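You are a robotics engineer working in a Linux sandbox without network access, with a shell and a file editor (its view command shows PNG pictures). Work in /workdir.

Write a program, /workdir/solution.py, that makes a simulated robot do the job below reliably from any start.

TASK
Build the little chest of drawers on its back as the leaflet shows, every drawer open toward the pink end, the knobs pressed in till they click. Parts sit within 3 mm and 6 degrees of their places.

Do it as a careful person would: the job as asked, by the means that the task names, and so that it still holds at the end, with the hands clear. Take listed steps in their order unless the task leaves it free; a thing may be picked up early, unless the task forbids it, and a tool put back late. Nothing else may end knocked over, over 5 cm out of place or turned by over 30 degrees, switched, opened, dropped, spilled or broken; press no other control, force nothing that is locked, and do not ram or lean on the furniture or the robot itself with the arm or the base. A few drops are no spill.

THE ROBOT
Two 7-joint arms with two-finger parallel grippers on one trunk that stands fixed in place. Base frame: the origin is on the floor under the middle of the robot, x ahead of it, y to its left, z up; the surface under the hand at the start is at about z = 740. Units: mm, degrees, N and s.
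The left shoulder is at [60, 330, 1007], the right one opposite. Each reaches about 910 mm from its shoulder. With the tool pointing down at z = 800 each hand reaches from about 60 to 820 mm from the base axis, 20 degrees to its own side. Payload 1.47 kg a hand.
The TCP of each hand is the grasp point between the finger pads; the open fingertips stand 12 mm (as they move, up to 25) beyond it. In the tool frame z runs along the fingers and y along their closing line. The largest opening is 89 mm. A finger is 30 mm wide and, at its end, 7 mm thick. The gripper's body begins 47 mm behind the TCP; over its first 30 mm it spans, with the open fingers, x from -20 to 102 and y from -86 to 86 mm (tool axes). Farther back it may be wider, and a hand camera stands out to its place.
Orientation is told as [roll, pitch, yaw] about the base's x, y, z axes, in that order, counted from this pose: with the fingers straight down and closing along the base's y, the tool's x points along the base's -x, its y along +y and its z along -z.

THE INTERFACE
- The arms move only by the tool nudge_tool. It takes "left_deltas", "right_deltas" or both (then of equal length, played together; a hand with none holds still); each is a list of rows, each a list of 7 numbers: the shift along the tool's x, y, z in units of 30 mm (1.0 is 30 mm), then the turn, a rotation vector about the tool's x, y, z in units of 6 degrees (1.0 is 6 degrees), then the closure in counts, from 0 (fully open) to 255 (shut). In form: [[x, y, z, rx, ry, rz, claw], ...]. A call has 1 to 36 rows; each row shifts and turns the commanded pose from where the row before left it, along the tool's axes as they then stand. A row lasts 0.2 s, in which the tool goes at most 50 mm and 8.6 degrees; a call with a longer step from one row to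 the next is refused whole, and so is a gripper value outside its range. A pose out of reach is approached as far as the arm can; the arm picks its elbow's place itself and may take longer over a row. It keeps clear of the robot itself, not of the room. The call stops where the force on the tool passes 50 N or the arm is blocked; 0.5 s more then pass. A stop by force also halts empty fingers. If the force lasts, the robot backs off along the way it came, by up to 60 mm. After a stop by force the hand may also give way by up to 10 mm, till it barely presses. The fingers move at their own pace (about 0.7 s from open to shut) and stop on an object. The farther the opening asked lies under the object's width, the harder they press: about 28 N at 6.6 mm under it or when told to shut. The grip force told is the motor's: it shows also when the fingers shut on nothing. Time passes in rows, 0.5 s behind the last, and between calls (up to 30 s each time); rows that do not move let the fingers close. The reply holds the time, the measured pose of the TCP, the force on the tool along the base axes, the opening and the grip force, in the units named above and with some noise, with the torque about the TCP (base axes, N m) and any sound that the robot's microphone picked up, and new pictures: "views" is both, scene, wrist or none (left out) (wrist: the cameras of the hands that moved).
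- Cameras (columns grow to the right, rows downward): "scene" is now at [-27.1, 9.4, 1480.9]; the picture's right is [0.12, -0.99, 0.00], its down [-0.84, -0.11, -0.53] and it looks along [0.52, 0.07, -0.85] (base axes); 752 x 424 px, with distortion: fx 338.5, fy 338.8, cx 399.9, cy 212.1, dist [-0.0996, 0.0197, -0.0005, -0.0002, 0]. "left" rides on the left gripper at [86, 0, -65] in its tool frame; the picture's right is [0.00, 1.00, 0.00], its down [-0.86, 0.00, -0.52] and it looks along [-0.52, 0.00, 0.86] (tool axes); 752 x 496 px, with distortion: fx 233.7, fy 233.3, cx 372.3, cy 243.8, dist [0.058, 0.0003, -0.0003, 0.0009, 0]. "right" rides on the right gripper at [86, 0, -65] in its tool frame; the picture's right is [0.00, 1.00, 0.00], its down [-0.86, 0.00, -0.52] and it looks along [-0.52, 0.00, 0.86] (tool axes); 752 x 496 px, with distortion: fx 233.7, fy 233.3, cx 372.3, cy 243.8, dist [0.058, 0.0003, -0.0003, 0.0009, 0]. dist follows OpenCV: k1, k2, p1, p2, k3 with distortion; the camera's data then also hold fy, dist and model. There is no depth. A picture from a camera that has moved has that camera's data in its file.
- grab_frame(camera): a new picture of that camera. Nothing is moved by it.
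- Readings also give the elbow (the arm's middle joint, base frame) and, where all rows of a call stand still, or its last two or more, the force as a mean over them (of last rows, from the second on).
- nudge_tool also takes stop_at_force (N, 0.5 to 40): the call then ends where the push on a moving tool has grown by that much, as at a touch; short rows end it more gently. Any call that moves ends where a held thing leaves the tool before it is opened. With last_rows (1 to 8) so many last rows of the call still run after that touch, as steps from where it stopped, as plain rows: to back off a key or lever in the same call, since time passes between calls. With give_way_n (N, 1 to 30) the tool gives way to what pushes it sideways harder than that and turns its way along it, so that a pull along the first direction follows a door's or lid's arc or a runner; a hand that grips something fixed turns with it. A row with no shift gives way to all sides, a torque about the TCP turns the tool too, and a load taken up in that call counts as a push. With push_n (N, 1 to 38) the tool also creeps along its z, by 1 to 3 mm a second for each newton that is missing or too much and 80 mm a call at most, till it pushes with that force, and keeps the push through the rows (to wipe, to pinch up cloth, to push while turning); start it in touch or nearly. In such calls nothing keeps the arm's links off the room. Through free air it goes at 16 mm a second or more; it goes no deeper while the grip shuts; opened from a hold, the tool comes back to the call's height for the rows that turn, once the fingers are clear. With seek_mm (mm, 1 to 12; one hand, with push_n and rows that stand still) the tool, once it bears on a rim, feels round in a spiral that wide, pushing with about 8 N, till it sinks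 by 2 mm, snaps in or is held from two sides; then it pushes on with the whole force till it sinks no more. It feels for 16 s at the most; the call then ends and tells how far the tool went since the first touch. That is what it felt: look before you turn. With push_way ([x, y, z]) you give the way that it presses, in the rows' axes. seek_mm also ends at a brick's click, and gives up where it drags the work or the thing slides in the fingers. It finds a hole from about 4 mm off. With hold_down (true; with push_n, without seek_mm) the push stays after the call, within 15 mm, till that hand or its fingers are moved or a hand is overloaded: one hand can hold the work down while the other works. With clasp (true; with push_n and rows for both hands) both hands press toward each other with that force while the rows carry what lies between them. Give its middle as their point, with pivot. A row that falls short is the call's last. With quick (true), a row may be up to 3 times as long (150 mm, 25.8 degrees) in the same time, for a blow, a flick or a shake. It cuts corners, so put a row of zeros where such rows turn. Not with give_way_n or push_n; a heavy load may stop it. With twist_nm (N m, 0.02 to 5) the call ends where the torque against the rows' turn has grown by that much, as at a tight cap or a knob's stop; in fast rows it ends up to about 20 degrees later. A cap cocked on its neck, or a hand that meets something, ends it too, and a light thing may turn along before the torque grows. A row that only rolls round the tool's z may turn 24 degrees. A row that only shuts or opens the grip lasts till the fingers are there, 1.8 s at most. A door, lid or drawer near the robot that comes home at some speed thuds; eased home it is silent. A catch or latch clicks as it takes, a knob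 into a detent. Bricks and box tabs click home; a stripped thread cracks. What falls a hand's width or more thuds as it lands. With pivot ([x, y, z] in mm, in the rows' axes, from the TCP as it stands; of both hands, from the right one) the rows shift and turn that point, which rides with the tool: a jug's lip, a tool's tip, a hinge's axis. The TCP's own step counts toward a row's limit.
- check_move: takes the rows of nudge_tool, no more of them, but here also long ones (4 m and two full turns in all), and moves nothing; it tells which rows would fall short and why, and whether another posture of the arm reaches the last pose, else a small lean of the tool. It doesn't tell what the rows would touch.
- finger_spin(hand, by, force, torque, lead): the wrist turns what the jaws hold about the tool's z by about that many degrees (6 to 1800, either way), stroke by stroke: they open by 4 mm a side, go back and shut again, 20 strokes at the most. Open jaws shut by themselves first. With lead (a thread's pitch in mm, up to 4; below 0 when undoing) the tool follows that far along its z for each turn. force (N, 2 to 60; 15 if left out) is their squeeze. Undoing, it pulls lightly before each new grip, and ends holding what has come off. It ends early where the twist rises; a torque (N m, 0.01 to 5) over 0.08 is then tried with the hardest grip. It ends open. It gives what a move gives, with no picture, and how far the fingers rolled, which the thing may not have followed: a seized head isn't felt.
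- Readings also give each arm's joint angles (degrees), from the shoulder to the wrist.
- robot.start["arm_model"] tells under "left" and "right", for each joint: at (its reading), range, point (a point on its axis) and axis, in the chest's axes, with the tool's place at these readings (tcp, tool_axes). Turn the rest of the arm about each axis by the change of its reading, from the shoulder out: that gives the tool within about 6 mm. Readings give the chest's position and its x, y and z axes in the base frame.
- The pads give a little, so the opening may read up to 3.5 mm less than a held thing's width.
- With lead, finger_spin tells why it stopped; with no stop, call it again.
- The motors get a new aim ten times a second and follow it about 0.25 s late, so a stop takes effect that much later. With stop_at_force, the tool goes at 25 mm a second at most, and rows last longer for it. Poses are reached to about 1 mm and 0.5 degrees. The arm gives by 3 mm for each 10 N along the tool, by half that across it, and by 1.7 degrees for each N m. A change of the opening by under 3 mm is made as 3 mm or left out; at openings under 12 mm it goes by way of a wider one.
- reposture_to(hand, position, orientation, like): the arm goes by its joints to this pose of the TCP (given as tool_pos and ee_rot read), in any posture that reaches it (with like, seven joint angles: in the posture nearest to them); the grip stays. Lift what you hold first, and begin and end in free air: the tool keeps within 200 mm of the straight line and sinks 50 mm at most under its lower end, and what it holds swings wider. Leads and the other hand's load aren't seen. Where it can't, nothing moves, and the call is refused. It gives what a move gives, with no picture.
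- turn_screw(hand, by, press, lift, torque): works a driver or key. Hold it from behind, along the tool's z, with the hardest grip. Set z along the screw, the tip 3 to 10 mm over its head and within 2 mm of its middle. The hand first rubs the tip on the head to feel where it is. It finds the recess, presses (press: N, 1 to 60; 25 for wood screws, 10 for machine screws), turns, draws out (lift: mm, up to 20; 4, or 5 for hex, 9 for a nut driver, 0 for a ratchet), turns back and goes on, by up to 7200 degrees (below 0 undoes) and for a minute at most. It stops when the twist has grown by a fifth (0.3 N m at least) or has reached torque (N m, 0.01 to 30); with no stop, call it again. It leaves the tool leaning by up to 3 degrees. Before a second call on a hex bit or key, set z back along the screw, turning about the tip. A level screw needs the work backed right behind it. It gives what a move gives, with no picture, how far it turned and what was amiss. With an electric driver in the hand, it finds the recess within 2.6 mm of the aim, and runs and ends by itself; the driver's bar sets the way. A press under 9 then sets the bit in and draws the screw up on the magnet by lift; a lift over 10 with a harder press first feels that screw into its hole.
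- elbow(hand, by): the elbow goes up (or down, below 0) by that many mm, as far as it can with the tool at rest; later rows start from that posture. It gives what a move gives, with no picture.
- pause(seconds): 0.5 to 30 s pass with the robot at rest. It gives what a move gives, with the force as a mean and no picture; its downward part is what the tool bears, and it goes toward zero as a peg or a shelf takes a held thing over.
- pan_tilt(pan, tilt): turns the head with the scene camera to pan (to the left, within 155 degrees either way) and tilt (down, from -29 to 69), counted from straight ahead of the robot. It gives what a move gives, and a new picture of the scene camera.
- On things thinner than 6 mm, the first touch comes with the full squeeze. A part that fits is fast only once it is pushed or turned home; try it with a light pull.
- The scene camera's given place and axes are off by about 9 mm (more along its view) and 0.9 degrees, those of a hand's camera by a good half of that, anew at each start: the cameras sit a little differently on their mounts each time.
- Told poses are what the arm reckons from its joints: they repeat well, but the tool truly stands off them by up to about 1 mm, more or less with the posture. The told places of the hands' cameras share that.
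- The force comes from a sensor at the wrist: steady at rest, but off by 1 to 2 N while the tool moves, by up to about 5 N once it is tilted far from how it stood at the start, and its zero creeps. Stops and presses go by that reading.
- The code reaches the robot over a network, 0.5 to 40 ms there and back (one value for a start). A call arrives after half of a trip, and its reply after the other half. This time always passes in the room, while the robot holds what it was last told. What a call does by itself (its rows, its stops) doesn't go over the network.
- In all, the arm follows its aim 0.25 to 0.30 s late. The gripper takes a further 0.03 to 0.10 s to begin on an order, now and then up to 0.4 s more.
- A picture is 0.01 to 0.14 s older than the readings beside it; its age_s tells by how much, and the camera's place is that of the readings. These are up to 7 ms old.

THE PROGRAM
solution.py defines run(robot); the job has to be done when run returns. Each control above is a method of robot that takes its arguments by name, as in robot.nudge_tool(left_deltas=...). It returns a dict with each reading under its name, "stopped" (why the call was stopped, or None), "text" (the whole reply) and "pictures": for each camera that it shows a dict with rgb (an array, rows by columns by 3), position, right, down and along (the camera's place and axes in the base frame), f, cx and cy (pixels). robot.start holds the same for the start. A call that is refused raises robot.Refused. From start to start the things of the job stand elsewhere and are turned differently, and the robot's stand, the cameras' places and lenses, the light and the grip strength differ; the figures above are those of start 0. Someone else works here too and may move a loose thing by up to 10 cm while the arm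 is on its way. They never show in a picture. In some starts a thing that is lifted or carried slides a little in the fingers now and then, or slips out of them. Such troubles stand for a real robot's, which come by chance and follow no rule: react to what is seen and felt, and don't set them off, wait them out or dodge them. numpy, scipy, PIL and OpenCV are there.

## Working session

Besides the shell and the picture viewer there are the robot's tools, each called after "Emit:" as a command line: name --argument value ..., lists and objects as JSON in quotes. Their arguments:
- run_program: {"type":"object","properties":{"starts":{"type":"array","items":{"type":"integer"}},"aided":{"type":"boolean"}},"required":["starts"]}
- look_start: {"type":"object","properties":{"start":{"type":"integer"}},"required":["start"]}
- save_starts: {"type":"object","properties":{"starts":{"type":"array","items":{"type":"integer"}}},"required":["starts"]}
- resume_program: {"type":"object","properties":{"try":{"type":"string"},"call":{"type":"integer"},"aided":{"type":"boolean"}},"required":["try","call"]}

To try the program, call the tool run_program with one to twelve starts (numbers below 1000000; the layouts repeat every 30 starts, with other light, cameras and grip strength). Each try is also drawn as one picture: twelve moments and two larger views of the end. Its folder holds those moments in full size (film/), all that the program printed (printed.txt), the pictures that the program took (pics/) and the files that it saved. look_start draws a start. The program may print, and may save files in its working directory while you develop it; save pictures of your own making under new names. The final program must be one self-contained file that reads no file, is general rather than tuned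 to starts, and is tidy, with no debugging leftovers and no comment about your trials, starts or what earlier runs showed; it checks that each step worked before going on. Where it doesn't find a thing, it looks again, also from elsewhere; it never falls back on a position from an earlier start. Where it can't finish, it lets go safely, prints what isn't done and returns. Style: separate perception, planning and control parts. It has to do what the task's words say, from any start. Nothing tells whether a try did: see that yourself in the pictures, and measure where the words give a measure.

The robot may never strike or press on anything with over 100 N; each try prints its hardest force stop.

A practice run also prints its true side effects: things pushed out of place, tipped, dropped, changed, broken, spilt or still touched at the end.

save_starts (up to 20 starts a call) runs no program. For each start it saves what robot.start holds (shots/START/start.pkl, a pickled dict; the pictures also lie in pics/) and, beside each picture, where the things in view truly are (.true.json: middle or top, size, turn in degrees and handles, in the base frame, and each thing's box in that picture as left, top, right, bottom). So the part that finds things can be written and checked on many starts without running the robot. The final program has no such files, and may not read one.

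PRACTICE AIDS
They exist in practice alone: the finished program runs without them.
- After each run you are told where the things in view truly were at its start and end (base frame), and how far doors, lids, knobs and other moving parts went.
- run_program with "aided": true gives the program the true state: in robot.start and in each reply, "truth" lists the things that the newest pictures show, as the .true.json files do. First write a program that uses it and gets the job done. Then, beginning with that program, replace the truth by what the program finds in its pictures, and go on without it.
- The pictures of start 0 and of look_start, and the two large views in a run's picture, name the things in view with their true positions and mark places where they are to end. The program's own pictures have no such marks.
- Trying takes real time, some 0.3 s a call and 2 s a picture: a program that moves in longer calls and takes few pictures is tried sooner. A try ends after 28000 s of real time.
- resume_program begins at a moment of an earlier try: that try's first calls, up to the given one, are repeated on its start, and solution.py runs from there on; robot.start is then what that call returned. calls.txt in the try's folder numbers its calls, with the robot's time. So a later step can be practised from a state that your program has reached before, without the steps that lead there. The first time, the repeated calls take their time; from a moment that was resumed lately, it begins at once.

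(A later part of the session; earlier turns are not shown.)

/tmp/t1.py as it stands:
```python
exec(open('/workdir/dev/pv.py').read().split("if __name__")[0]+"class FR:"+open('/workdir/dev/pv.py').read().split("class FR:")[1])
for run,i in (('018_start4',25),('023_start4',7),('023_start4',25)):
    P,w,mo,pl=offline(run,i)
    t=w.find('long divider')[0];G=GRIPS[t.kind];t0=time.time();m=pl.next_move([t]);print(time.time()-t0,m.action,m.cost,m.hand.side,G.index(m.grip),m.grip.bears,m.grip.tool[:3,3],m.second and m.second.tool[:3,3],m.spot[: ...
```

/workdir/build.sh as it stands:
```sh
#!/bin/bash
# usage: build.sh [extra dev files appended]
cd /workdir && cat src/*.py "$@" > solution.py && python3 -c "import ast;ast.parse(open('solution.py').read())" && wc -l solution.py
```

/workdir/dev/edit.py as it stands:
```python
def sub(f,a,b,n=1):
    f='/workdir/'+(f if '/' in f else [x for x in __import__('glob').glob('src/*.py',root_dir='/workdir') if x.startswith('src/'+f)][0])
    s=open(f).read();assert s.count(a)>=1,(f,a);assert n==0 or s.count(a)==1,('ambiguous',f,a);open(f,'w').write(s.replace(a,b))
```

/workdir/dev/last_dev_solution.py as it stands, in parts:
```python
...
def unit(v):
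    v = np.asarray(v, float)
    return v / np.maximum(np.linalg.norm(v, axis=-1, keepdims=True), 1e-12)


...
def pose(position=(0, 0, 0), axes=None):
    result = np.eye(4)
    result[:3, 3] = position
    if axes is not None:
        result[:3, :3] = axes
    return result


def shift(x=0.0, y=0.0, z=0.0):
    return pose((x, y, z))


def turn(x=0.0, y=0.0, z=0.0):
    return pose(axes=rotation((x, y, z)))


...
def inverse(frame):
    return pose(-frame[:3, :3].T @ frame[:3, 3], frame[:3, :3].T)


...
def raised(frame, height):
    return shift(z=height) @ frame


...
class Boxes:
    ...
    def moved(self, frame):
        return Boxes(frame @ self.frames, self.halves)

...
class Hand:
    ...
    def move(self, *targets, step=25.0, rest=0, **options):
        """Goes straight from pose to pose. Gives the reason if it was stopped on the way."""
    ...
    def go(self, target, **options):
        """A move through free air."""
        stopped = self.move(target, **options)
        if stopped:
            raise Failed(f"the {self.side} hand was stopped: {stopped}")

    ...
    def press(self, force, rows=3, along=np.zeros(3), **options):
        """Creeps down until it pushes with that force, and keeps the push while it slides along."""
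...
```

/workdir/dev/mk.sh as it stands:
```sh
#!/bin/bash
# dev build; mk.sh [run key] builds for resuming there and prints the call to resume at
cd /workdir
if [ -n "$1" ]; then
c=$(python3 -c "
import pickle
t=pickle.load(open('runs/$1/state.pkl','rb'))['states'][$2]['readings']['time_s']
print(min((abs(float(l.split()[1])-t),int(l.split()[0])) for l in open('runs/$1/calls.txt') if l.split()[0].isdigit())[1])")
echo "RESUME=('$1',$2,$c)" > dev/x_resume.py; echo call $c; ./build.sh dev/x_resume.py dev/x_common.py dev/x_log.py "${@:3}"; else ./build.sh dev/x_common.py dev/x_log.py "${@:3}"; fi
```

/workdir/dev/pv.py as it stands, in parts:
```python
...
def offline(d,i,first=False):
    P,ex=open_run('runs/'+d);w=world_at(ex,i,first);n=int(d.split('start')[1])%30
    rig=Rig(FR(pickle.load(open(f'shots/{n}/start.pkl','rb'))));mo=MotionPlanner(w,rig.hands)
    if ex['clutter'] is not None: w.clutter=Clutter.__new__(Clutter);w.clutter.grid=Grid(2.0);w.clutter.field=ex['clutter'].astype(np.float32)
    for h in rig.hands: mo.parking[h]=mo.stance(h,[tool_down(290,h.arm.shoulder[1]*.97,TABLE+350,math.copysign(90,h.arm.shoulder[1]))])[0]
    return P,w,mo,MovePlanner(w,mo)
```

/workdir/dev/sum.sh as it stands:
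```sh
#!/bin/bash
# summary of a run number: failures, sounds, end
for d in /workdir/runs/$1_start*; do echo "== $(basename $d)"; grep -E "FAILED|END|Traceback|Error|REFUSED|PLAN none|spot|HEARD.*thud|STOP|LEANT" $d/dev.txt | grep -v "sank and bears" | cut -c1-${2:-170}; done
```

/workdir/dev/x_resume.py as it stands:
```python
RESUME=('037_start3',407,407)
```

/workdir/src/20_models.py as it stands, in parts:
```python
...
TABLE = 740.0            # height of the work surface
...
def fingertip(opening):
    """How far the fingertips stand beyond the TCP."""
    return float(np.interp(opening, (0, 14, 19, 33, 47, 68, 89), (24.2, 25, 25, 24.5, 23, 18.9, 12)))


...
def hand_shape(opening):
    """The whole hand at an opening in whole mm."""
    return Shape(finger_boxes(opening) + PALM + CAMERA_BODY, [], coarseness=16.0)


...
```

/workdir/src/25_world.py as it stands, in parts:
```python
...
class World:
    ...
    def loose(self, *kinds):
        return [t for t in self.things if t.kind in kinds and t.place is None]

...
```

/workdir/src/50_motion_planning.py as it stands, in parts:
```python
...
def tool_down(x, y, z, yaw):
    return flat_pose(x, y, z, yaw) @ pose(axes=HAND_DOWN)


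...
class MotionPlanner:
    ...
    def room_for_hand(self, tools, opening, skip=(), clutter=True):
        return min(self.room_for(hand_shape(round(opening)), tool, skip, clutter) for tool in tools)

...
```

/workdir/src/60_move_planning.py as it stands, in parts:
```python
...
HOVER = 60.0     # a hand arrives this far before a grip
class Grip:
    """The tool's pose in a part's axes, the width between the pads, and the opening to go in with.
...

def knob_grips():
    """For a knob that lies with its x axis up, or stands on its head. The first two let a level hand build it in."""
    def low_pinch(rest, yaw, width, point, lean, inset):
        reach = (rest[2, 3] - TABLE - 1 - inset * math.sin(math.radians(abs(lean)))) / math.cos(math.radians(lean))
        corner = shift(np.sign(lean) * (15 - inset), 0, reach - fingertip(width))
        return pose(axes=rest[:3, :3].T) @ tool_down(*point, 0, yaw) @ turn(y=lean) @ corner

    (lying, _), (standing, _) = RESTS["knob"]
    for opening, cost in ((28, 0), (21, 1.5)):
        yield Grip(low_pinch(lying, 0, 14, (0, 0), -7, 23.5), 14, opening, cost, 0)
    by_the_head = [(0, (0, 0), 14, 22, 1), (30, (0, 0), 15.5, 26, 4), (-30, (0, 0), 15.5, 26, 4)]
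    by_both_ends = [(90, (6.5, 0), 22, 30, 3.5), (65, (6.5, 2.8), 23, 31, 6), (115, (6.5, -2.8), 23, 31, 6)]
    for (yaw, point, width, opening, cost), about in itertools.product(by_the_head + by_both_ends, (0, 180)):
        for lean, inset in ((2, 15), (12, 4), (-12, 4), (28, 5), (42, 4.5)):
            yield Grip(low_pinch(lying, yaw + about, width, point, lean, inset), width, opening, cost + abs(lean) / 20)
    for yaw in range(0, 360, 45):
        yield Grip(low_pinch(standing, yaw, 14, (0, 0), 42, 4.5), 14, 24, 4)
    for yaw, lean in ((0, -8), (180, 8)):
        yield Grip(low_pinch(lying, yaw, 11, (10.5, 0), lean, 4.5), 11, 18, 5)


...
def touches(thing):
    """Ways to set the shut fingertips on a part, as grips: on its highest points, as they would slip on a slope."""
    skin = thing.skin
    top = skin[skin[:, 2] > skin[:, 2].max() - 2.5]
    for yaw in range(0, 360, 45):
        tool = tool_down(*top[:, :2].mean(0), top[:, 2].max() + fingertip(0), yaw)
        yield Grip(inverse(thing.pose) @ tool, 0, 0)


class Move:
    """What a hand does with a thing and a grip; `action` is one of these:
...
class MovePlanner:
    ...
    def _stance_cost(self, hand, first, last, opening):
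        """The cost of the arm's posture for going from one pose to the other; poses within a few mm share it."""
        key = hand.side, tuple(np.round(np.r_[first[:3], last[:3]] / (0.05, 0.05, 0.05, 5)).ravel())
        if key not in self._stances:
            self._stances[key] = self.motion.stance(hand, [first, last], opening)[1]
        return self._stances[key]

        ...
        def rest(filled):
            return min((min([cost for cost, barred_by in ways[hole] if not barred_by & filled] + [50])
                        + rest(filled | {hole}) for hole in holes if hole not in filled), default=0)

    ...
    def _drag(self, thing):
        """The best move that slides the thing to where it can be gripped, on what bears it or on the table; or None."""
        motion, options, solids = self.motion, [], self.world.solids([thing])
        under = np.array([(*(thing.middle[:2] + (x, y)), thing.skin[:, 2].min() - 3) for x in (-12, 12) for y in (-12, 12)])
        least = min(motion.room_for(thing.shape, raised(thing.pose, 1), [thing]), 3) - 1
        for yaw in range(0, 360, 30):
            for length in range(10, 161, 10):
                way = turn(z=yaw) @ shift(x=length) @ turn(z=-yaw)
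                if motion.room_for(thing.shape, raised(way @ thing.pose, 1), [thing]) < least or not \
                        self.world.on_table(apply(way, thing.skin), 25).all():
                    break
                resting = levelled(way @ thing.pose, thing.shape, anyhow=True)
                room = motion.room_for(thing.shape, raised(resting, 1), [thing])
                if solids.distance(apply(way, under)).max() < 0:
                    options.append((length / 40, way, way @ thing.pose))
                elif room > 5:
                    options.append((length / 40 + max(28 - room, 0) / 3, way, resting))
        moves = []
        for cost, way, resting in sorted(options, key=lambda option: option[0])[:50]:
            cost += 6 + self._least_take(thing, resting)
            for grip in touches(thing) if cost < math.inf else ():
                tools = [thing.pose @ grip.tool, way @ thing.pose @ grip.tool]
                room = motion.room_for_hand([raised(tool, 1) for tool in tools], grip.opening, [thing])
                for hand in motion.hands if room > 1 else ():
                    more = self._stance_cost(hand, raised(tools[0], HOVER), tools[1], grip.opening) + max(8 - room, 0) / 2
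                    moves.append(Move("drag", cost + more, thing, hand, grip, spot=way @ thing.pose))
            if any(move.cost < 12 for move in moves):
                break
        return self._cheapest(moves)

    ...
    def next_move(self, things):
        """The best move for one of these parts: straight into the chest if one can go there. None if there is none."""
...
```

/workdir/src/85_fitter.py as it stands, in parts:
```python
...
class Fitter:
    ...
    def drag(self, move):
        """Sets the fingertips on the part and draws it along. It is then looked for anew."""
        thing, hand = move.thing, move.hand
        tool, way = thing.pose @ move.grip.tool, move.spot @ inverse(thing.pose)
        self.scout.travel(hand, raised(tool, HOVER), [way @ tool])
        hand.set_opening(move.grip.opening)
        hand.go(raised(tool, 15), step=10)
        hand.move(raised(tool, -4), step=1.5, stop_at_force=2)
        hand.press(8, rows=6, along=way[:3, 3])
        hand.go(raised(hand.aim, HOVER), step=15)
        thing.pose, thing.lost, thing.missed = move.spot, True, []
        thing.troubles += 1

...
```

View /workdir/v/a.png

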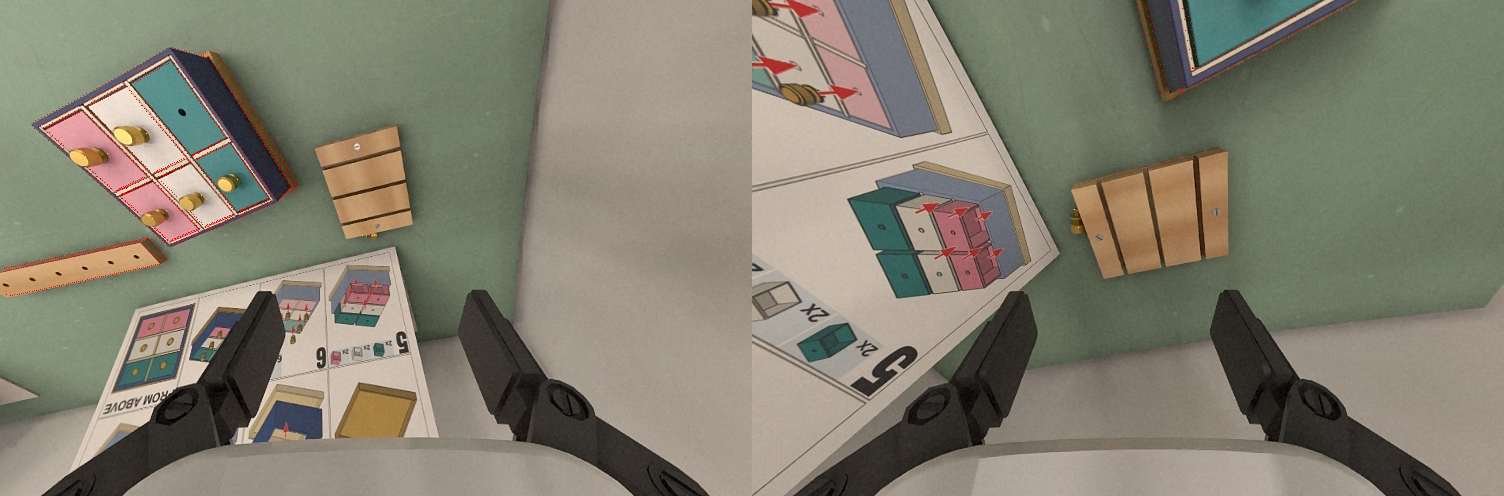

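```bash
cd /workdir; python3 - <<'E'
exec(open('/workdir/dev/edit.py').read())
sub('60','''def knob_grips():
    """For a knob that lies with its x axis up, or stands on its head. The first two let a level hand build it in."""
    def low_pinch(rest, yaw, width, point, lean, inset):
        reach = (rest[2, 3] - TABLE - 1 - inset * math.sin(math.radians(abs(lean)))) / math.cos(math.radians(lean))
        corner = shift(np.sign(lean) * (15 - inset), 0, reach - fingertip(width))
        return pose(axes=rest[:3, :3].T) @ tool_down(*point, 0, yaw) @ turn(y=lean) @ corner

''','''def low_pinch(rest, yaw, width, point, lean, inset):
    """The tool's pose in a resting part's axes, with the pads' lowest corners just over the table and `inset` past a point."""
    reach = (rest[2, 3] - TABLE - 1 - inset * math.sin(math.radians(abs(lean)))) / math.cos(math.radians(lean))
    corner = shift(np.sign(lean) * (15 - inset), 0, reach - fingertip(width))
    return pose(axes=rest[:3, :3].T) @ tool_down(*point, 0, yaw) @ turn(y=lean) @ corner


def knob_grips():
    """For a knob that lies with its x axis up, or stands on its head. The first two let a level hand build it in."""
''')
sub('60','''        yield Grip(inverse(thing.pose) @ tool, 0, 0)
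''','''        yield Grip(inverse(thing.pose) @ tool, 0, 0, bears=True)


def pushes(knob, way):
    """Ways to set the shut fingertips behind a knob, as grips, to push it along: under them it would only roll."""
    heading = math.degrees(math.atan2(way[1], way[0]))
    for yaw, (lean, inset) in itertools.product((90, -90, 0, 180), ((2, 15), (20, 5), (20, 1), (38, 3))):
        for distance in range(14, 50, 3):
            tool = low_pinch(raised(knob.pose, -1), heading + yaw, 0, -distance * unit(way)[:2], lean, inset)
            if hand_shape(0).boxes.moved(tool).distance(knob.shape.skin).min() > 3:
                yield Grip(tool, 0, 0, 2 * (yaw % 180 == 0) + (15 - inset) / 7)
                break
''')
sub('60','''            for grip in touches(thing) if cost < math.inf else ():
                tools = [thing.pose @ grip.tool, way @ thing.pose @ grip.tool]
                room = motion.room_for_hand([raised(tool, 1) for tool in tools], grip.opening, [thing])
                for hand in motion.hands if room > 1 else ():
                    more = self._stance_cost(hand, raised(tools[0], HOVER), tools[1], grip.opening) + max(8 - room, 0) / 2
                    moves.append(Move("drag", cost + more, thing, hand, grip, spot=way @ thing.pose))
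''','''            for grip in () if cost == math.inf else pushes(thing, way[:3, 3]) if thing.kind == "knob" else touches(thing):
                tools = [pose(share * way[:3, 3]) @ thing.pose @ grip.tool for share in (0, 0.5, 1)]
                room = motion.room_for_hand([raised(tool, 1) for tool in tools], grip.opening, [thing])
                for hand in motion.hands if room > 1 else ():
                    more = self._stance_cost(hand, raised(tools[0], HOVER), tools[-1], grip.opening) + max(8 - room, 0) / 2
                    moves.append(Move("drag", cost + grip.cost + more, thing, hand, grip, spot=way @ thing.pose))
''')
sub('85','''        """Sets the fingertips on the part and draws it along. It is then looked for anew."""''','''        """Sets the fingertips on or behind the part and takes it along. It is then looked for anew."""''')
sub('85','''        hand.go(raised(tool, 15), step=10)
        hand.move(raised(tool, -4), step=1.5, stop_at_force=2)
        hand.press(8, rows=6, along=way[:3, 3])
        hand.go(raised(hand.aim, HOVER), step=15)
''','''        hand.go(raised(tool, 25), step=10)
        if move.grip.bears:
            hand.move(raised(tool, -4), step=1.5, stop_at_force=2)
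            hand.press(8, rows=6, along=way[:3, 3])
        else:
            hand.move(tool, step=2, stop_at_force=3)
            hand.move(way @ raised(hand.aim, 0.5), step=4, stop_at_force=6)
        hand.go(raised(hand.aim, HOVER), step=15)
''')
E
cat src/70*.py | sed -n 1,175p; cat > /tmp/k10.py <<'E'
exec(open('/tmp/t1.py').read().split('\n')[0])
P,w,mo,pl=offline('040_start14',122);k=w.loose('knob')[0];k.lost=False
for dx,dy,a in ((0,0,0),(0,0,-6),(3,10,40),(5,-10,90),(2,20,180)):
    F=k.pose;k.pose=pose(F[:3,3]+(dx,dy,0))@turn(z=a)@pose(-F[:3,3])@F;t=time.time();m=pl.next_move([k])
    print(m and (m.action,round(m.cost,1),m.hand.side,(m.spot-k.pose)[:3,3],(k.pose@m.grip.tool)[:3,1:3].T.ravel(),m.grip.cost),round(time.time()-t));k.pose=F
E
python3 /tmp/k10.py
```

```text
# ======================================================================================
# Control: the robot and its hands
# ======================================================================================


class Failed(Exception):
    """A step did not work out; the message says how."""


class Refused(Failed):
    """The robot refused a call, and nothing moved."""


class Rig:
    """The robot, with its latest readings and the sounds that it has heard."""

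    def __init__(self, robot):
        self.robot, self.readings = robot, dict(robot.start)
        self.head, self.sounds = Camera(), []
        self.hands = [Hand(self, "left"), Hand(self, "right")]

    def call(self, control, **arguments):
        try:
            reply = getattr(self.robot, control)(**arguments)
        except self.robot.Refused as refusal:
            raise Refused(f"{control} was refused: {refusal}") from refusal
        self.readings.update(reply)
        self.sounds += re.findall(r"^heard: (.*)", reply.get("text", ""), re.MULTILINE)
        for hand in self.hands:
            if hand.load is not None:
                hand.load.pose = hand.tool @ hand.grip
        return reply

    @property
    def clicked(self):
        return any("snap" in sound or "click" in sound for sound in self.sounds)

    def screens(self, but=None):
        """Boxes round the arms and hands, which hide what lies behind them."""
        boxes = Boxes()
        for hand in self.hands:
            if hand is not but:
                balls = hand.arm.body(hand.joints)[1][0]
                boxes += Boxes([pose(b) for b in balls], np.tile(ARM_BALLS[:, 4:], 3))
                boxes += hand_shape(round(hand.opening)).boxes.moved(hand.tool).grown(10)
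        return boxes

    def first_pictures(self):
        pictures = self.robot.start["pictures"]
        return [Picture(pictures["scene"], self.head, screens=self.screens())] + [
            hand.picture(pictures[hand.side]) for hand in self.hands]

    def overview(self, pan=None, tilt=None):
        """A picture of the scene camera, after turning the head if that is asked."""
        reply = self.call("grab_frame", camera="scene") if pan is None else self.call("pan_tilt", pan=pan, tilt=tilt)
        return Picture(reply["pictures"]["scene"], self.head, screens=self.screens())


class Hand:
    """One arm with its gripper and camera. `aim` is the commanded pose, `grip` the load's pose in the tool's axes."""

    def __init__(self, rig, side):
        self.rig, self.side = rig, side
        chest = pose(rig.readings["chest position"], np.array(rig.readings["chest axes"]).T)
        self.arm = Arm(rig.readings["arm_model"][side], chest)
        self.camera = Camera()
        self.aim = self.tool
        self.claw = 0.0
        self.load = self.grip = None

    def _reading(self, name):
        return np.array(self.rig.readings[f"{self.side}_{name}"], float)

    @property
    def tool(self):
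        axes = Rotation.from_euler("xyz", self._reading("ee_rot"), degrees=True).as_matrix()
        return pose(self._reading("tool_pos"), axes @ HAND_DOWN)

    @property
    def joints(self):
        return self._reading("joint angles")

    @property
    def opening(self):
        return float(self._reading("opening"))

    @property
    def force(self):
        return self._reading("force")

    @property
    def cargo(self):
        return None if self.load is None else (self.load, self.grip)

    def height_over(self, frame):
        return self.tool[2, 3] - frame[2, 3]

    def _play(self, rows, **options):
        rows = [[float(v) for v in row] + [float(self.claw)] for row in rows]
        reply = self.rig.call("nudge_tool", **{f"{self.side}_deltas": rows}, **options)
        if reply["stopped"]:
            self.aim = self.tool
        return reply

    def move(self, *targets, step=25.0, rest=0, **options):
        """Goes straight from pose to pose. Gives the reason if it was stopped on the way."""
        rows, frames = [], [self.aim]
        for target in targets:
            start = frames[-1]
            way, swing = target[:3, 3] - start[:3, 3], rotation_vector(inverse(start) @ target)
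            count = max(1, math.ceil(np.linalg.norm(way) / step), math.ceil(np.linalg.norm(swing) / 6))
            for k in range(1, count + 1):
                rows.append([*(way @ frames[-1][:3, :3] / count / 30), *(swing / count / 6)])
                frames.append(pose(start[:3, 3] + way * k / count, start[:3, :3] @ rotation(swing * k / count)))
        rows += [[0] * 6] * rest
        for first in range(0, len(rows), 36):
            stopped = self._play(rows[first:first + 36], **options)["stopped"]
            if stopped:
                self.aim = self._aim_after_stop(stopped, frames)
                return stopped
        self.aim = frames[-1]
        return None

    def go(self, target, **options):
        """A move through free air."""
        stopped = self.move(target, **options)
        if stopped:
            raise Failed(f"the {self.side} hand was stopped: {stopped}")

    def corrected(self, target):
        """The aim that turns the tool as the target is turned, given how it now stands off its aim."""
        return rigid(pose(target[:3, 3], (target @ inverse(self.tool) @ self.aim)[:3, :3]))

    def hold(self, thing, grip):
        self.load, self.grip, thing.pose = thing, rigid(grip), self.tool @ rigid(grip)

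    def _aim_after_stop(self, reason, frames):
        tool = self.tool
        if "row's line" not in reason:
            return tool
        options = []
        for start, end in zip(frames, frames[1:]):
            way = end[:3, 3] - start[:3, 3]
            share = np.clip((tool[:3, 3] - start[:3, 3]) @ way / max(way @ way, 1e-9), 0, 1)
            options.append(pose(start[:3, 3] + share * way, end[:3, :3]))
        return min(options, key=lambda frame: gap(frame, tool)[0])

    def press(self, force, rows=3, along=np.zeros(3), **options):
        """Creeps down until it pushes with that force, and keeps the push while it slides along."""
        count, down = math.ceil(np.linalg.norm(along) / 2), [float(v) for v in -self.aim[2, :3]]
        steps = [[0] * 6] * rows + [[*(along @ self.aim[:3, :3] / count / 30), 0, 0, 0] for _ in range(count)]
        for first in range(0, len(steps), 36):
            if self._play(steps[first:first + 36], push_n=force, push_way=down, **options)["stopped"]:
                break
        self.aim = self.tool if options or count else raised(self.aim, self.height_over(self.aim))

    def set_opening(self, opening):
        self.claw = float(np.clip(255 * (1 - opening / WIDEST), 0, 255))
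        self._play([[0] * 6])

    def reposture(self, joints, target=None):
        target = self.arm.body(joints)[0][0] if target is None else target
        angles = roll_pitch_yaw(target[:3, :3] @ HAND_DOWN)
        reply = self.rig.call("reposture_to", hand=self.side, position=[float(v) for v in target[:3, 3]],
                              orientation=[float(v) for v in angles], like=[float(v) for v in joints])
        self.aim = self.tool if reply["stopped"] else target
        return reply["stopped"]

    def picture(self, data):
        own = (finger_boxes(self.opening) + PALM).grown(1.0).moved(self.tool)
        return Picture(data, self.camera, self.tool, own + self.rig.screens(but=self))

    def look(self):
        """A picture of the hand's camera, taken with the arm at rest."""
('drag', np.float64(19.3), 'left', array([  0., 140.,   0.]), array([-0.  , -1.  ,  0.  ,  0.34, -0.  , -0.94]), 2.0) 28
('drag', np.float64(19.3), 'left', array([  0., 140.,   0.]), array([-0.  , -1.  ,  0.  ,  0.34, -0.  , -0.94]), 2.0) 24
('drag', np.float64(17.1), 'left', array([ 0., 70.,  0.]), array([-0.  , -1.  , -0.  ,  0.34, -0.  , -0.94]), 1.4285714285714286) 16
None 9
('drag', np.float64(12.8), 'left', array([ 0., 70.,  0.]), array([-0.  , -1.  , -0.  ,  0.34, -0.  , -0.94]), 1.4285714285714286) 30
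```

```bash
cd /workdir && dev/mk.sh && wc -l src/*.py solution.py
```

```text
2957 solution.py
    16 src/00_head.py
   151 src/10_geometry.py
   240 src/20_models.py
    96 src/25_world.py
   251 src/30_pictures.py
    97 src/35_room.py
   205 src/40_parts.py
   122 src/42_fallen.py
   283 src/45_tracking.py
   168 src/50_motion_planning.py
   403 src/60_move_planning.py
   177 src/70_control.py
   165 src/80_job.py
   302 src/85_fitter.py
   106 src/90_job.py
  2957 solution.py
  5739 total
```

Emit:
run_program --starts '[13,14,15,16,17,18]' --aided true

```text
start 13: the program ran to its end; ended at 1110 s after 616 calls; force stops 0; side effects: none; picture: runs/041_start13/film.png
truly, at the start (base frame, mm): gold chest back middle [484.0, 101.0, 748.0], turned 141.0 degrees; blue chest sleeve middle [347.0, 358.0, 770.0], turned 27.0 degrees; two-slot divider middle [489.0, 300.0, 776.0], turned -90.0 degrees; one-slot divider middle [526.0, 300.0, 776.0], turned -90.0 degrees; one-slot divider middle [562.0, 300.0, 776.0], turned -90.0 degrees; pink little drawer middle [319.0, 1.0, 770.0], turned -83.0 degrees; pink little drawer middle [478.0, -51.0, 770.0], turned 86.0 degrees; white little drawer middle [328.0, -101.0, 770.0], turned -142.0 degrees; white little drawer middle [446.0, -131.0, 770.0], turned -161.0 degrees; teal little drawer middle [301.0, -231.0, 770.0], turned -129.0 degrees; teal little drawer middle [382.0, -206.0, 770.0], turned -83.0 degrees; drawer knob middle [595.0, 256.0, 747.0], turned 120.0 degrees; drawer knob middle [505.0, -110.0, 747.0], turned -108.0 degrees; drawer knob middle [473.0, -189.0, 747.0], turned 40.0 degrees; drawer knob middle [402.0, -36.0, 747.0], turned 53.0 degrees; drawer knob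 middle [473.0, -271.0, 747.0], turned -45.0 degrees
truly, at the end (base frame, mm): gold chest back middle [487.0, 103.0, 748.0], turned 141.0 degrees; blue chest sleeve middle [488.0, 103.0, 773.0], turned -39.0 degrees; two-slot divider middle [488.0, 103.0, 773.0], turned -128.0 degrees; one-slot divider middle [475.0, 86.0, 773.0], turned -39.0 degrees; one-slot divider middle [502.0, 120.0, 773.0], turned 141.0 degrees; pink little drawer middle [537.0, 119.0, 773.0], turned 142.0 degrees; pink little drawer middle [492.0, 156.0, 773.0], turned 141.0 degrees; white little drawer middle [466.0, 122.0, 773.0], turned 141.0 degrees; white little drawer middle [512.0, 85.0, 773.0], turned 141.0 degrees; teal little drawer middle [439.0, 87.0, 773.0], turned 141.0 degrees; teal little drawer middle [484.0, 51.0, 773.0], turned 141.0 degrees; drawer knob middle [466.0, 122.0, 808.0], turned 156.0 degrees; drawer knob middle [492.0, 156.0, 808.0], turned 158.0 degrees; drawer knob middle [439.0, 87.0, 808.0], turned -84.0 degrees; drawer knob middle [484.0, 51.0, 808.0], turned -98.0 degrees; drawer knob middle [537.0, 119.0, 808.0], turned 144.0 degrees
The chest is built.

start 14: the program ran to its end; ended at 1194 s after 673 calls; force stops 0; side effects: none; picture: runs/041_start14/film.png
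truly, at the start (base frame, mm): gold chest back middle [597.0, 135.0, 748.0], turned 9.0 degrees; blue chest sleeve middle [462.0, 345.0, 770.0], turned -165.0 degrees; two-slot divider middle [639.0, 300.0, 776.0], turned -90.0 degrees; one-slot divider middle [676.0, 300.0, 776.0], turned -90.0 degrees; one-slot divider middle [712.0, 300.0, 776.0], turned -90.0 degrees; pink little drawer middle [427.0, 64.0, 770.0], turned -166.0 degrees; pink little drawer middle [627.0, -15.0, 770.0], turned -109.0 degrees; white little drawer middle [445.0, -24.0, 770.0], turned 25.0 degrees; white little drawer middle [491.0, -123.0, 770.0], turned -62.0 degrees; teal little drawer middle [501.0, -218.0, 770.0], turned 46.0 degrees; teal little drawer middle [588.0, -162.0, 770.0], turned 12.0 degrees; drawer knob middle [633.0, -83.0, 747.0], turned 54.0 degrees; drawer knob middle [565.0, -107.0, 747.0], turned -97.0 degrees; drawer knob middle [790.0, -151.0, 747.0], turned -174.0 degrees; drawer knob middle [530.0, 13.0, 747.0], turned 58.0 degrees; drawer knob middle [835.0, -211.0, 747.0], turned -178.0 degrees
truly, at the end (base frame, mm): gold chest back middle [602.0, 134.0, 748.0], turned 9.0 degrees; blue chest sleeve middle [602.0, 133.0, 773.0], turned 9.0 degrees; two-slot divider middle [603.0, 133.0, 773.0], turned -81.0 degrees; one-slot divider middle [606.0, 112.0, 773.0], turned -171.0 degrees; one-slot divider middle [599.0, 154.0, 773.0], turned 9.0 degrees; pink little drawer middle [639.0, 95.0, 773.0], turned 9.0 degrees; pink little drawer middle [581.0, 86.0, 773.0], turned 10.0 degrees; white little drawer middle [574.0, 129.0, 773.0], turned 9.0 degrees; white little drawer middle [632.0, 138.0, 773.0], turned 10.0 degrees; teal little drawer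 middle [625.0, 181.0, 773.0], turned 9.0 degrees; teal little drawer middle [567.0, 172.0, 773.0], turned 10.0 degrees; drawer knob middle [632.0, 138.0, 808.0], turned -81.0 degrees; drawer knob middle [567.0, 172.0, 808.0], turned 57.0 degrees; drawer knob middle [574.0, 129.0, 808.0], turned -94.0 degrees; drawer knob middle [639.0, 95.0, 808.0], turned -129.0 degrees; drawer knob middle [581.0, 86.0, 808.0], turned -110.0 degrees
The chest is built.

start 15: the program ran to its end; ended at 1059 s after 633 calls; force stops 0; side effects: none; picture: runs/041_start15/film.png
truly, at the start (base frame, mm): gold chest back middle [535.0, 140.0, 748.0], turned 88.0 degrees; blue chest sleeve middle [427.0, 341.0, 770.0], turned -46.0 degrees; two-slot divider middle [589.0, 350.0, 776.0], turned -90.0 degrees; one-slot divider middle [626.0, 350.0, 776.0], turned -90.0 degrees; one-slot divider middle [662.0, 350.0, 776.0], turned -90.0 degrees; pink little drawer middle [365.0, -63.0, 770.0], turned 140.0 degrees; pink little drawer middle [424.0, 75.0, 770.0], turned -85.0 degrees; white little drawer middle [466.0, -34.0, 770.0], turned -75.0 degrees; white little drawer middle [551.0, -76.0, 770.0], turned -30.0 degrees; teal little drawer middle [445.0, -156.0, 770.0], turned 55.0 degrees; teal little drawer middle [578.0, -192.0, 770.0], turned -101.0 degrees; drawer knob middle [585.0, 2.0, 747.0], turned -33.0 degrees; drawer knob middle [548.0, 293.0, 747.0], turned -79.0 degrees; drawer knob middle [697.0, -150.0, 747.0], turned 33.0 degrees; drawer knob middle [655.0, 203.0, 747.0], turned 105.0 degrees; drawer knob middle [527.0, -235.0, 747.0], turned -179.0 degrees
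truly, at the end (base frame, mm): gold chest back middle [539.0, 142.0, 748.0], turned 88.0 degrees; blue chest sleeve middle [539.0, 143.0, 773.0], turned -91.0 degrees; two-slot divider middle [539.0, 143.0, 773.0], turned 179.0 degrees; one-slot divider middle [561.0, 142.0, 773.0], turned -91.0 degrees; one-slot divider middle [518.0, 143.0, 773.0], turned 89.0 degrees; pink little drawer middle [582.0, 111.0, 773.0], turned 89.0 degrees; pink little drawer middle [583.0, 171.0, 773.0], turned 89.0 degrees; white little drawer middle [539.0, 112.0, 773.0], turned 88.0 degrees; white little drawer middle [540.0, 173.0, 773.0], turned 89.0 degrees; teal little drawer middle [495.0, 114.0, 773.0], turned 89.0 degrees; teal little drawer middle [496.0, 173.0, 773.0], turned 89.0 degrees; drawer knob middle [540.0, 173.0, 808.0], turned 148.0 degrees; drawer knob middle [496.0, 173.0, 808.0], turned 130.0 degrees; drawer knob middle [583.0, 171.0, 808.0], turned -110.0 degrees; drawer knob middle [539.0, 112.0, 808.0], turned -44.0 degrees; drawer knob middle [495.0, 114.0, 808.0], turned 135.0 degrees
The chest is built.

start 16: the program ran to its end; ended at 1006 s after 584 calls; force stops 0; side effects: none; picture: runs/041_start16/film.png
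truly, at the start (base frame, mm): gold chest back middle [512.0, 178.0, 748.0], turned 76.0 degrees; blue chest sleeve middle [319.0, 246.0, 770.0], turned -60.0 degrees; two-slot divider middle [489.0, 350.0, 776.0], turned -90.0 degrees; one-slot divider middle [526.0, 350.0, 776.0], turned -90.0 degrees; one-slot divider middle [562.0, 350.0, 776.0], turned -90.0 degrees; pink little drawer middle [328.0, -127.0, 770.0], turned -170.0 degrees; pink little drawer middle [480.0, 29.0, 770.0], turned -75.0 degrees; white little drawer middle [289.0, -229.0, 770.0], turned -32.0 degrees; white little drawer middle [293.0, 7.0, 770.0], turned -96.0 degrees; teal little drawer middle [250.0, -138.0, 770.0], turned -174.0 degrees; teal little drawer middle [398.0, -8.0, 770.0], turned -45.0 degrees; drawer knob middle [303.0, 119.0, 747.0], turned 5.0 degrees; drawer knob middle [452.0, -91.0, 747.0], turned -177.0 degrees; drawer knob middle [597.0, -67.0, 747.0], turned 153.0 degrees; drawer knob middle [433.0, -127.0, 747.0], turned -43.0 degrees; drawer knob middle [588.0, -192.0, 747.0], turned 13.0 degrees
truly, at the end (base frame, mm): gold chest back middle [515.0, 180.0, 748.0], turned 77.0 degrees; blue chest sleeve middle [515.0, 180.0, 773.0], turned -103.0 degrees; two-slot divider middle [515.0, 181.0, 773.0], turned -13.0 degrees; one-slot divider middle [494.0, 186.0, 773.0], turned 77.0 degrees; one-slot divider middle [537.0, 176.0, 773.0], turned 77.0 degrees; pink little drawer middle [564.0, 199.0, 773.0], turned 77.0 degrees; pink little drawer middle [551.0, 142.0, 773.0], turned 77.0 degrees; white little drawer middle [522.0, 209.0, 773.0], turned 78.0 degrees; white little drawer middle [509.0, 151.0, 773.0], turned 77.0 degrees; teal little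 drawer middle [481.0, 220.0, 773.0], turned 77.0 degrees; teal little drawer middle [467.0, 161.0, 773.0], turned 76.0 degrees; drawer knob middle [509.0, 151.0, 808.0], turned 154.0 degrees; drawer knob middle [564.0, 199.0, 808.0], turned -103.0 degrees; drawer knob middle [481.0, 220.0, 808.0], turned -158.0 degrees; drawer knob middle [522.0, 209.0, 808.0], turned 166.0 degrees; drawer knob middle [467.0, 161.0, 808.0], turned -72.0 degrees
The chest is built.

start 17: the program ran to its end; ended at 971 s after 566 calls; force stops 0; side effects: none; picture: runs/041_start17/film.png
truly, at the start (base frame, mm): gold chest back middle [425.0, 114.0, 748.0], turned -12.0 degrees; blue chest sleeve middle [366.0, 368.0, 770.0], turned -172.0 degrees; two-slot divider middle [539.0, 300.0, 776.0], turned -90.0 degrees; one-slot divider middle [576.0, 300.0, 776.0], turned -90.0 degrees; one-slot divider middle [612.0, 300.0, 776.0], turned -90.0 degrees; pink little drawer middle [295.0, -112.0, 770.0], turned -124.0 degrees; pink little drawer middle [510.0, -16.0, 770.0], turned -105.0 degrees; white little drawer middle [325.0, -19.0, 770.0], turned -17.0 degrees; white little drawer middle [409.0, -22.0, 770.0], turned -78.0 degrees; teal little drawer middle [487.0, -104.0, 770.0], turned -87.0 degrees; teal little drawer middle [458.0, -216.0, 770.0], turned 64.0 degrees; drawer knob middle [631.0, 144.0, 747.0], turned 133.0 degrees; drawer knob middle [537.0, -255.0, 747.0], turned 143.0 degrees; drawer knob middle [630.0, -107.0, 747.0], turned -51.0 degrees; drawer knob middle [654.0, -193.0, 747.0], turned 26.0 degrees; drawer knob middle [437.0, -119.0, 747.0], turned 0.0 degrees
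truly, at the end (base frame, mm): gold chest back middle [427.0, 115.0, 748.0], turned -11.0 degrees; blue chest sleeve middle [428.0, 115.0, 773.0], turned 169.0 degrees; two-slot divider middle [427.0, 115.0, 773.0], turned 79.0 degrees; one-slot divider middle [423.0, 94.0, 773.0], turned 169.0 degrees; one-slot divider middle [432.0, 136.0, 773.0], turned 169.0 degrees; pink little drawer middle [465.0, 152.0, 773.0], turned 169.0 degrees; pink little drawer middle [406.0, 163.0, 773.0], turned 169.0 degrees; white little drawer middle [398.0, 121.0, 773.0], turned 169.0 degrees; white little drawer middle [458.0, 110.0, 773.0], turned 169.0 degrees; teal little drawer middle [390.0, 78.0, 773.0], turned 169.0 degrees; teal little drawer middle [447.0, 67.0, 773.0], turned 169.0 degrees; drawer knob middle [390.0, 78.0, 808.0], turned -83.0 degrees; drawer knob middle [406.0, 163.0, 808.0], turned -175.0 degrees; drawer knob middle [447.0, 67.0, 808.0], turned -98.0 degrees; drawer knob middle [458.0, 110.0, 808.0], turned -55.0 degrees; drawer knob middle [398.0, 121.0, 808.0], turned -82.0 degrees
The chest is built.

start 18: the program ran to its end; ended at 1131 s after 668 calls; force stops 0; side effects: none; picture: runs/041_start18/film.png
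truly, at the start (base frame, mm): gold chest back middle [396.0, 205.0, 748.0], turned 176.0 degrees; blue chest sleeve middle [358.0, 417.0, 770.0], turned -149.0 degrees; two-slot divider middle [489.0, 400.0, 776.0], turned -90.0 degrees; one-slot divider middle [526.0, 400.0, 776.0], turned -90.0 degrees; one-slot divider middle [562.0, 400.0, 776.0], turned -90.0 degrees; pink little drawer middle [260.0, 85.0, 770.0], turned 140.0 degrees; pink little drawer middle [411.0, 52.0, 770.0], turned -92.0 degrees; white little drawer middle [351.0, 31.0, 770.0], turned -96.0 degrees; white little drawer middle [434.0, -38.0, 770.0], turned -87.0 degrees; teal little drawer middle [351.0, -124.0, 770.0], turned -168.0 degrees; teal little drawer middle [476.0, -158.0, 770.0], turned -90.0 degrees; drawer knob middle [628.0, -111.0, 747.0], turned -173.0 degrees; drawer knob middle [597.0, -201.0, 747.0], turned -1.0 degrees; drawer knob middle [478.0, 25.0, 747.0], turned 34.0 degrees; drawer knob middle [424.0, -138.0, 747.0], turned 7.0 degrees; drawer knob middle [551.0, 177.0, 747.0], turned 105.0 degrees
truly, at the end (base frame, mm): gold chest back middle [399.0, 203.0, 748.0], turned 176.0 degrees; blue chest sleeve middle [399.0, 203.0, 773.0], turned 177.0 degrees; two-slot divider middle [399.0, 203.0, 773.0], turned -93.0 degrees; one-slot divider middle [398.0, 181.0, 773.0], turned 177.0 degrees; one-slot divider middle [400.0, 225.0, 773.0], turned 177.0 degrees; pink little drawer middle [372.0, 248.0, 773.0], turned 176.0 degrees; pink little drawer middle [431.0, 245.0, 773.0], turned 177.0 degrees; white little drawer middle [428.0, 202.0, 773.0], turned 177.0 degrees; white little drawer middle [370.0, 205.0, 773.0], turned 177.0 degrees; teal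 little drawer middle [425.0, 158.0, 773.0], turned 177.0 degrees; teal little drawer middle [366.0, 162.0, 773.0], turned 177.0 degrees; drawer knob middle [431.0, 245.0, 808.0], turned -47.0 degrees; drawer knob middle [370.0, 205.0, 808.0], turned -162.0 degrees; drawer knob middle [425.0, 158.0, 808.0], turned -78.0 degrees; drawer knob middle [428.0, 202.0, 808.0], turned -78.0 degrees; drawer knob middle [372.0, 248.0, 808.0], turned -153.0 degrees
The chest is built.
```

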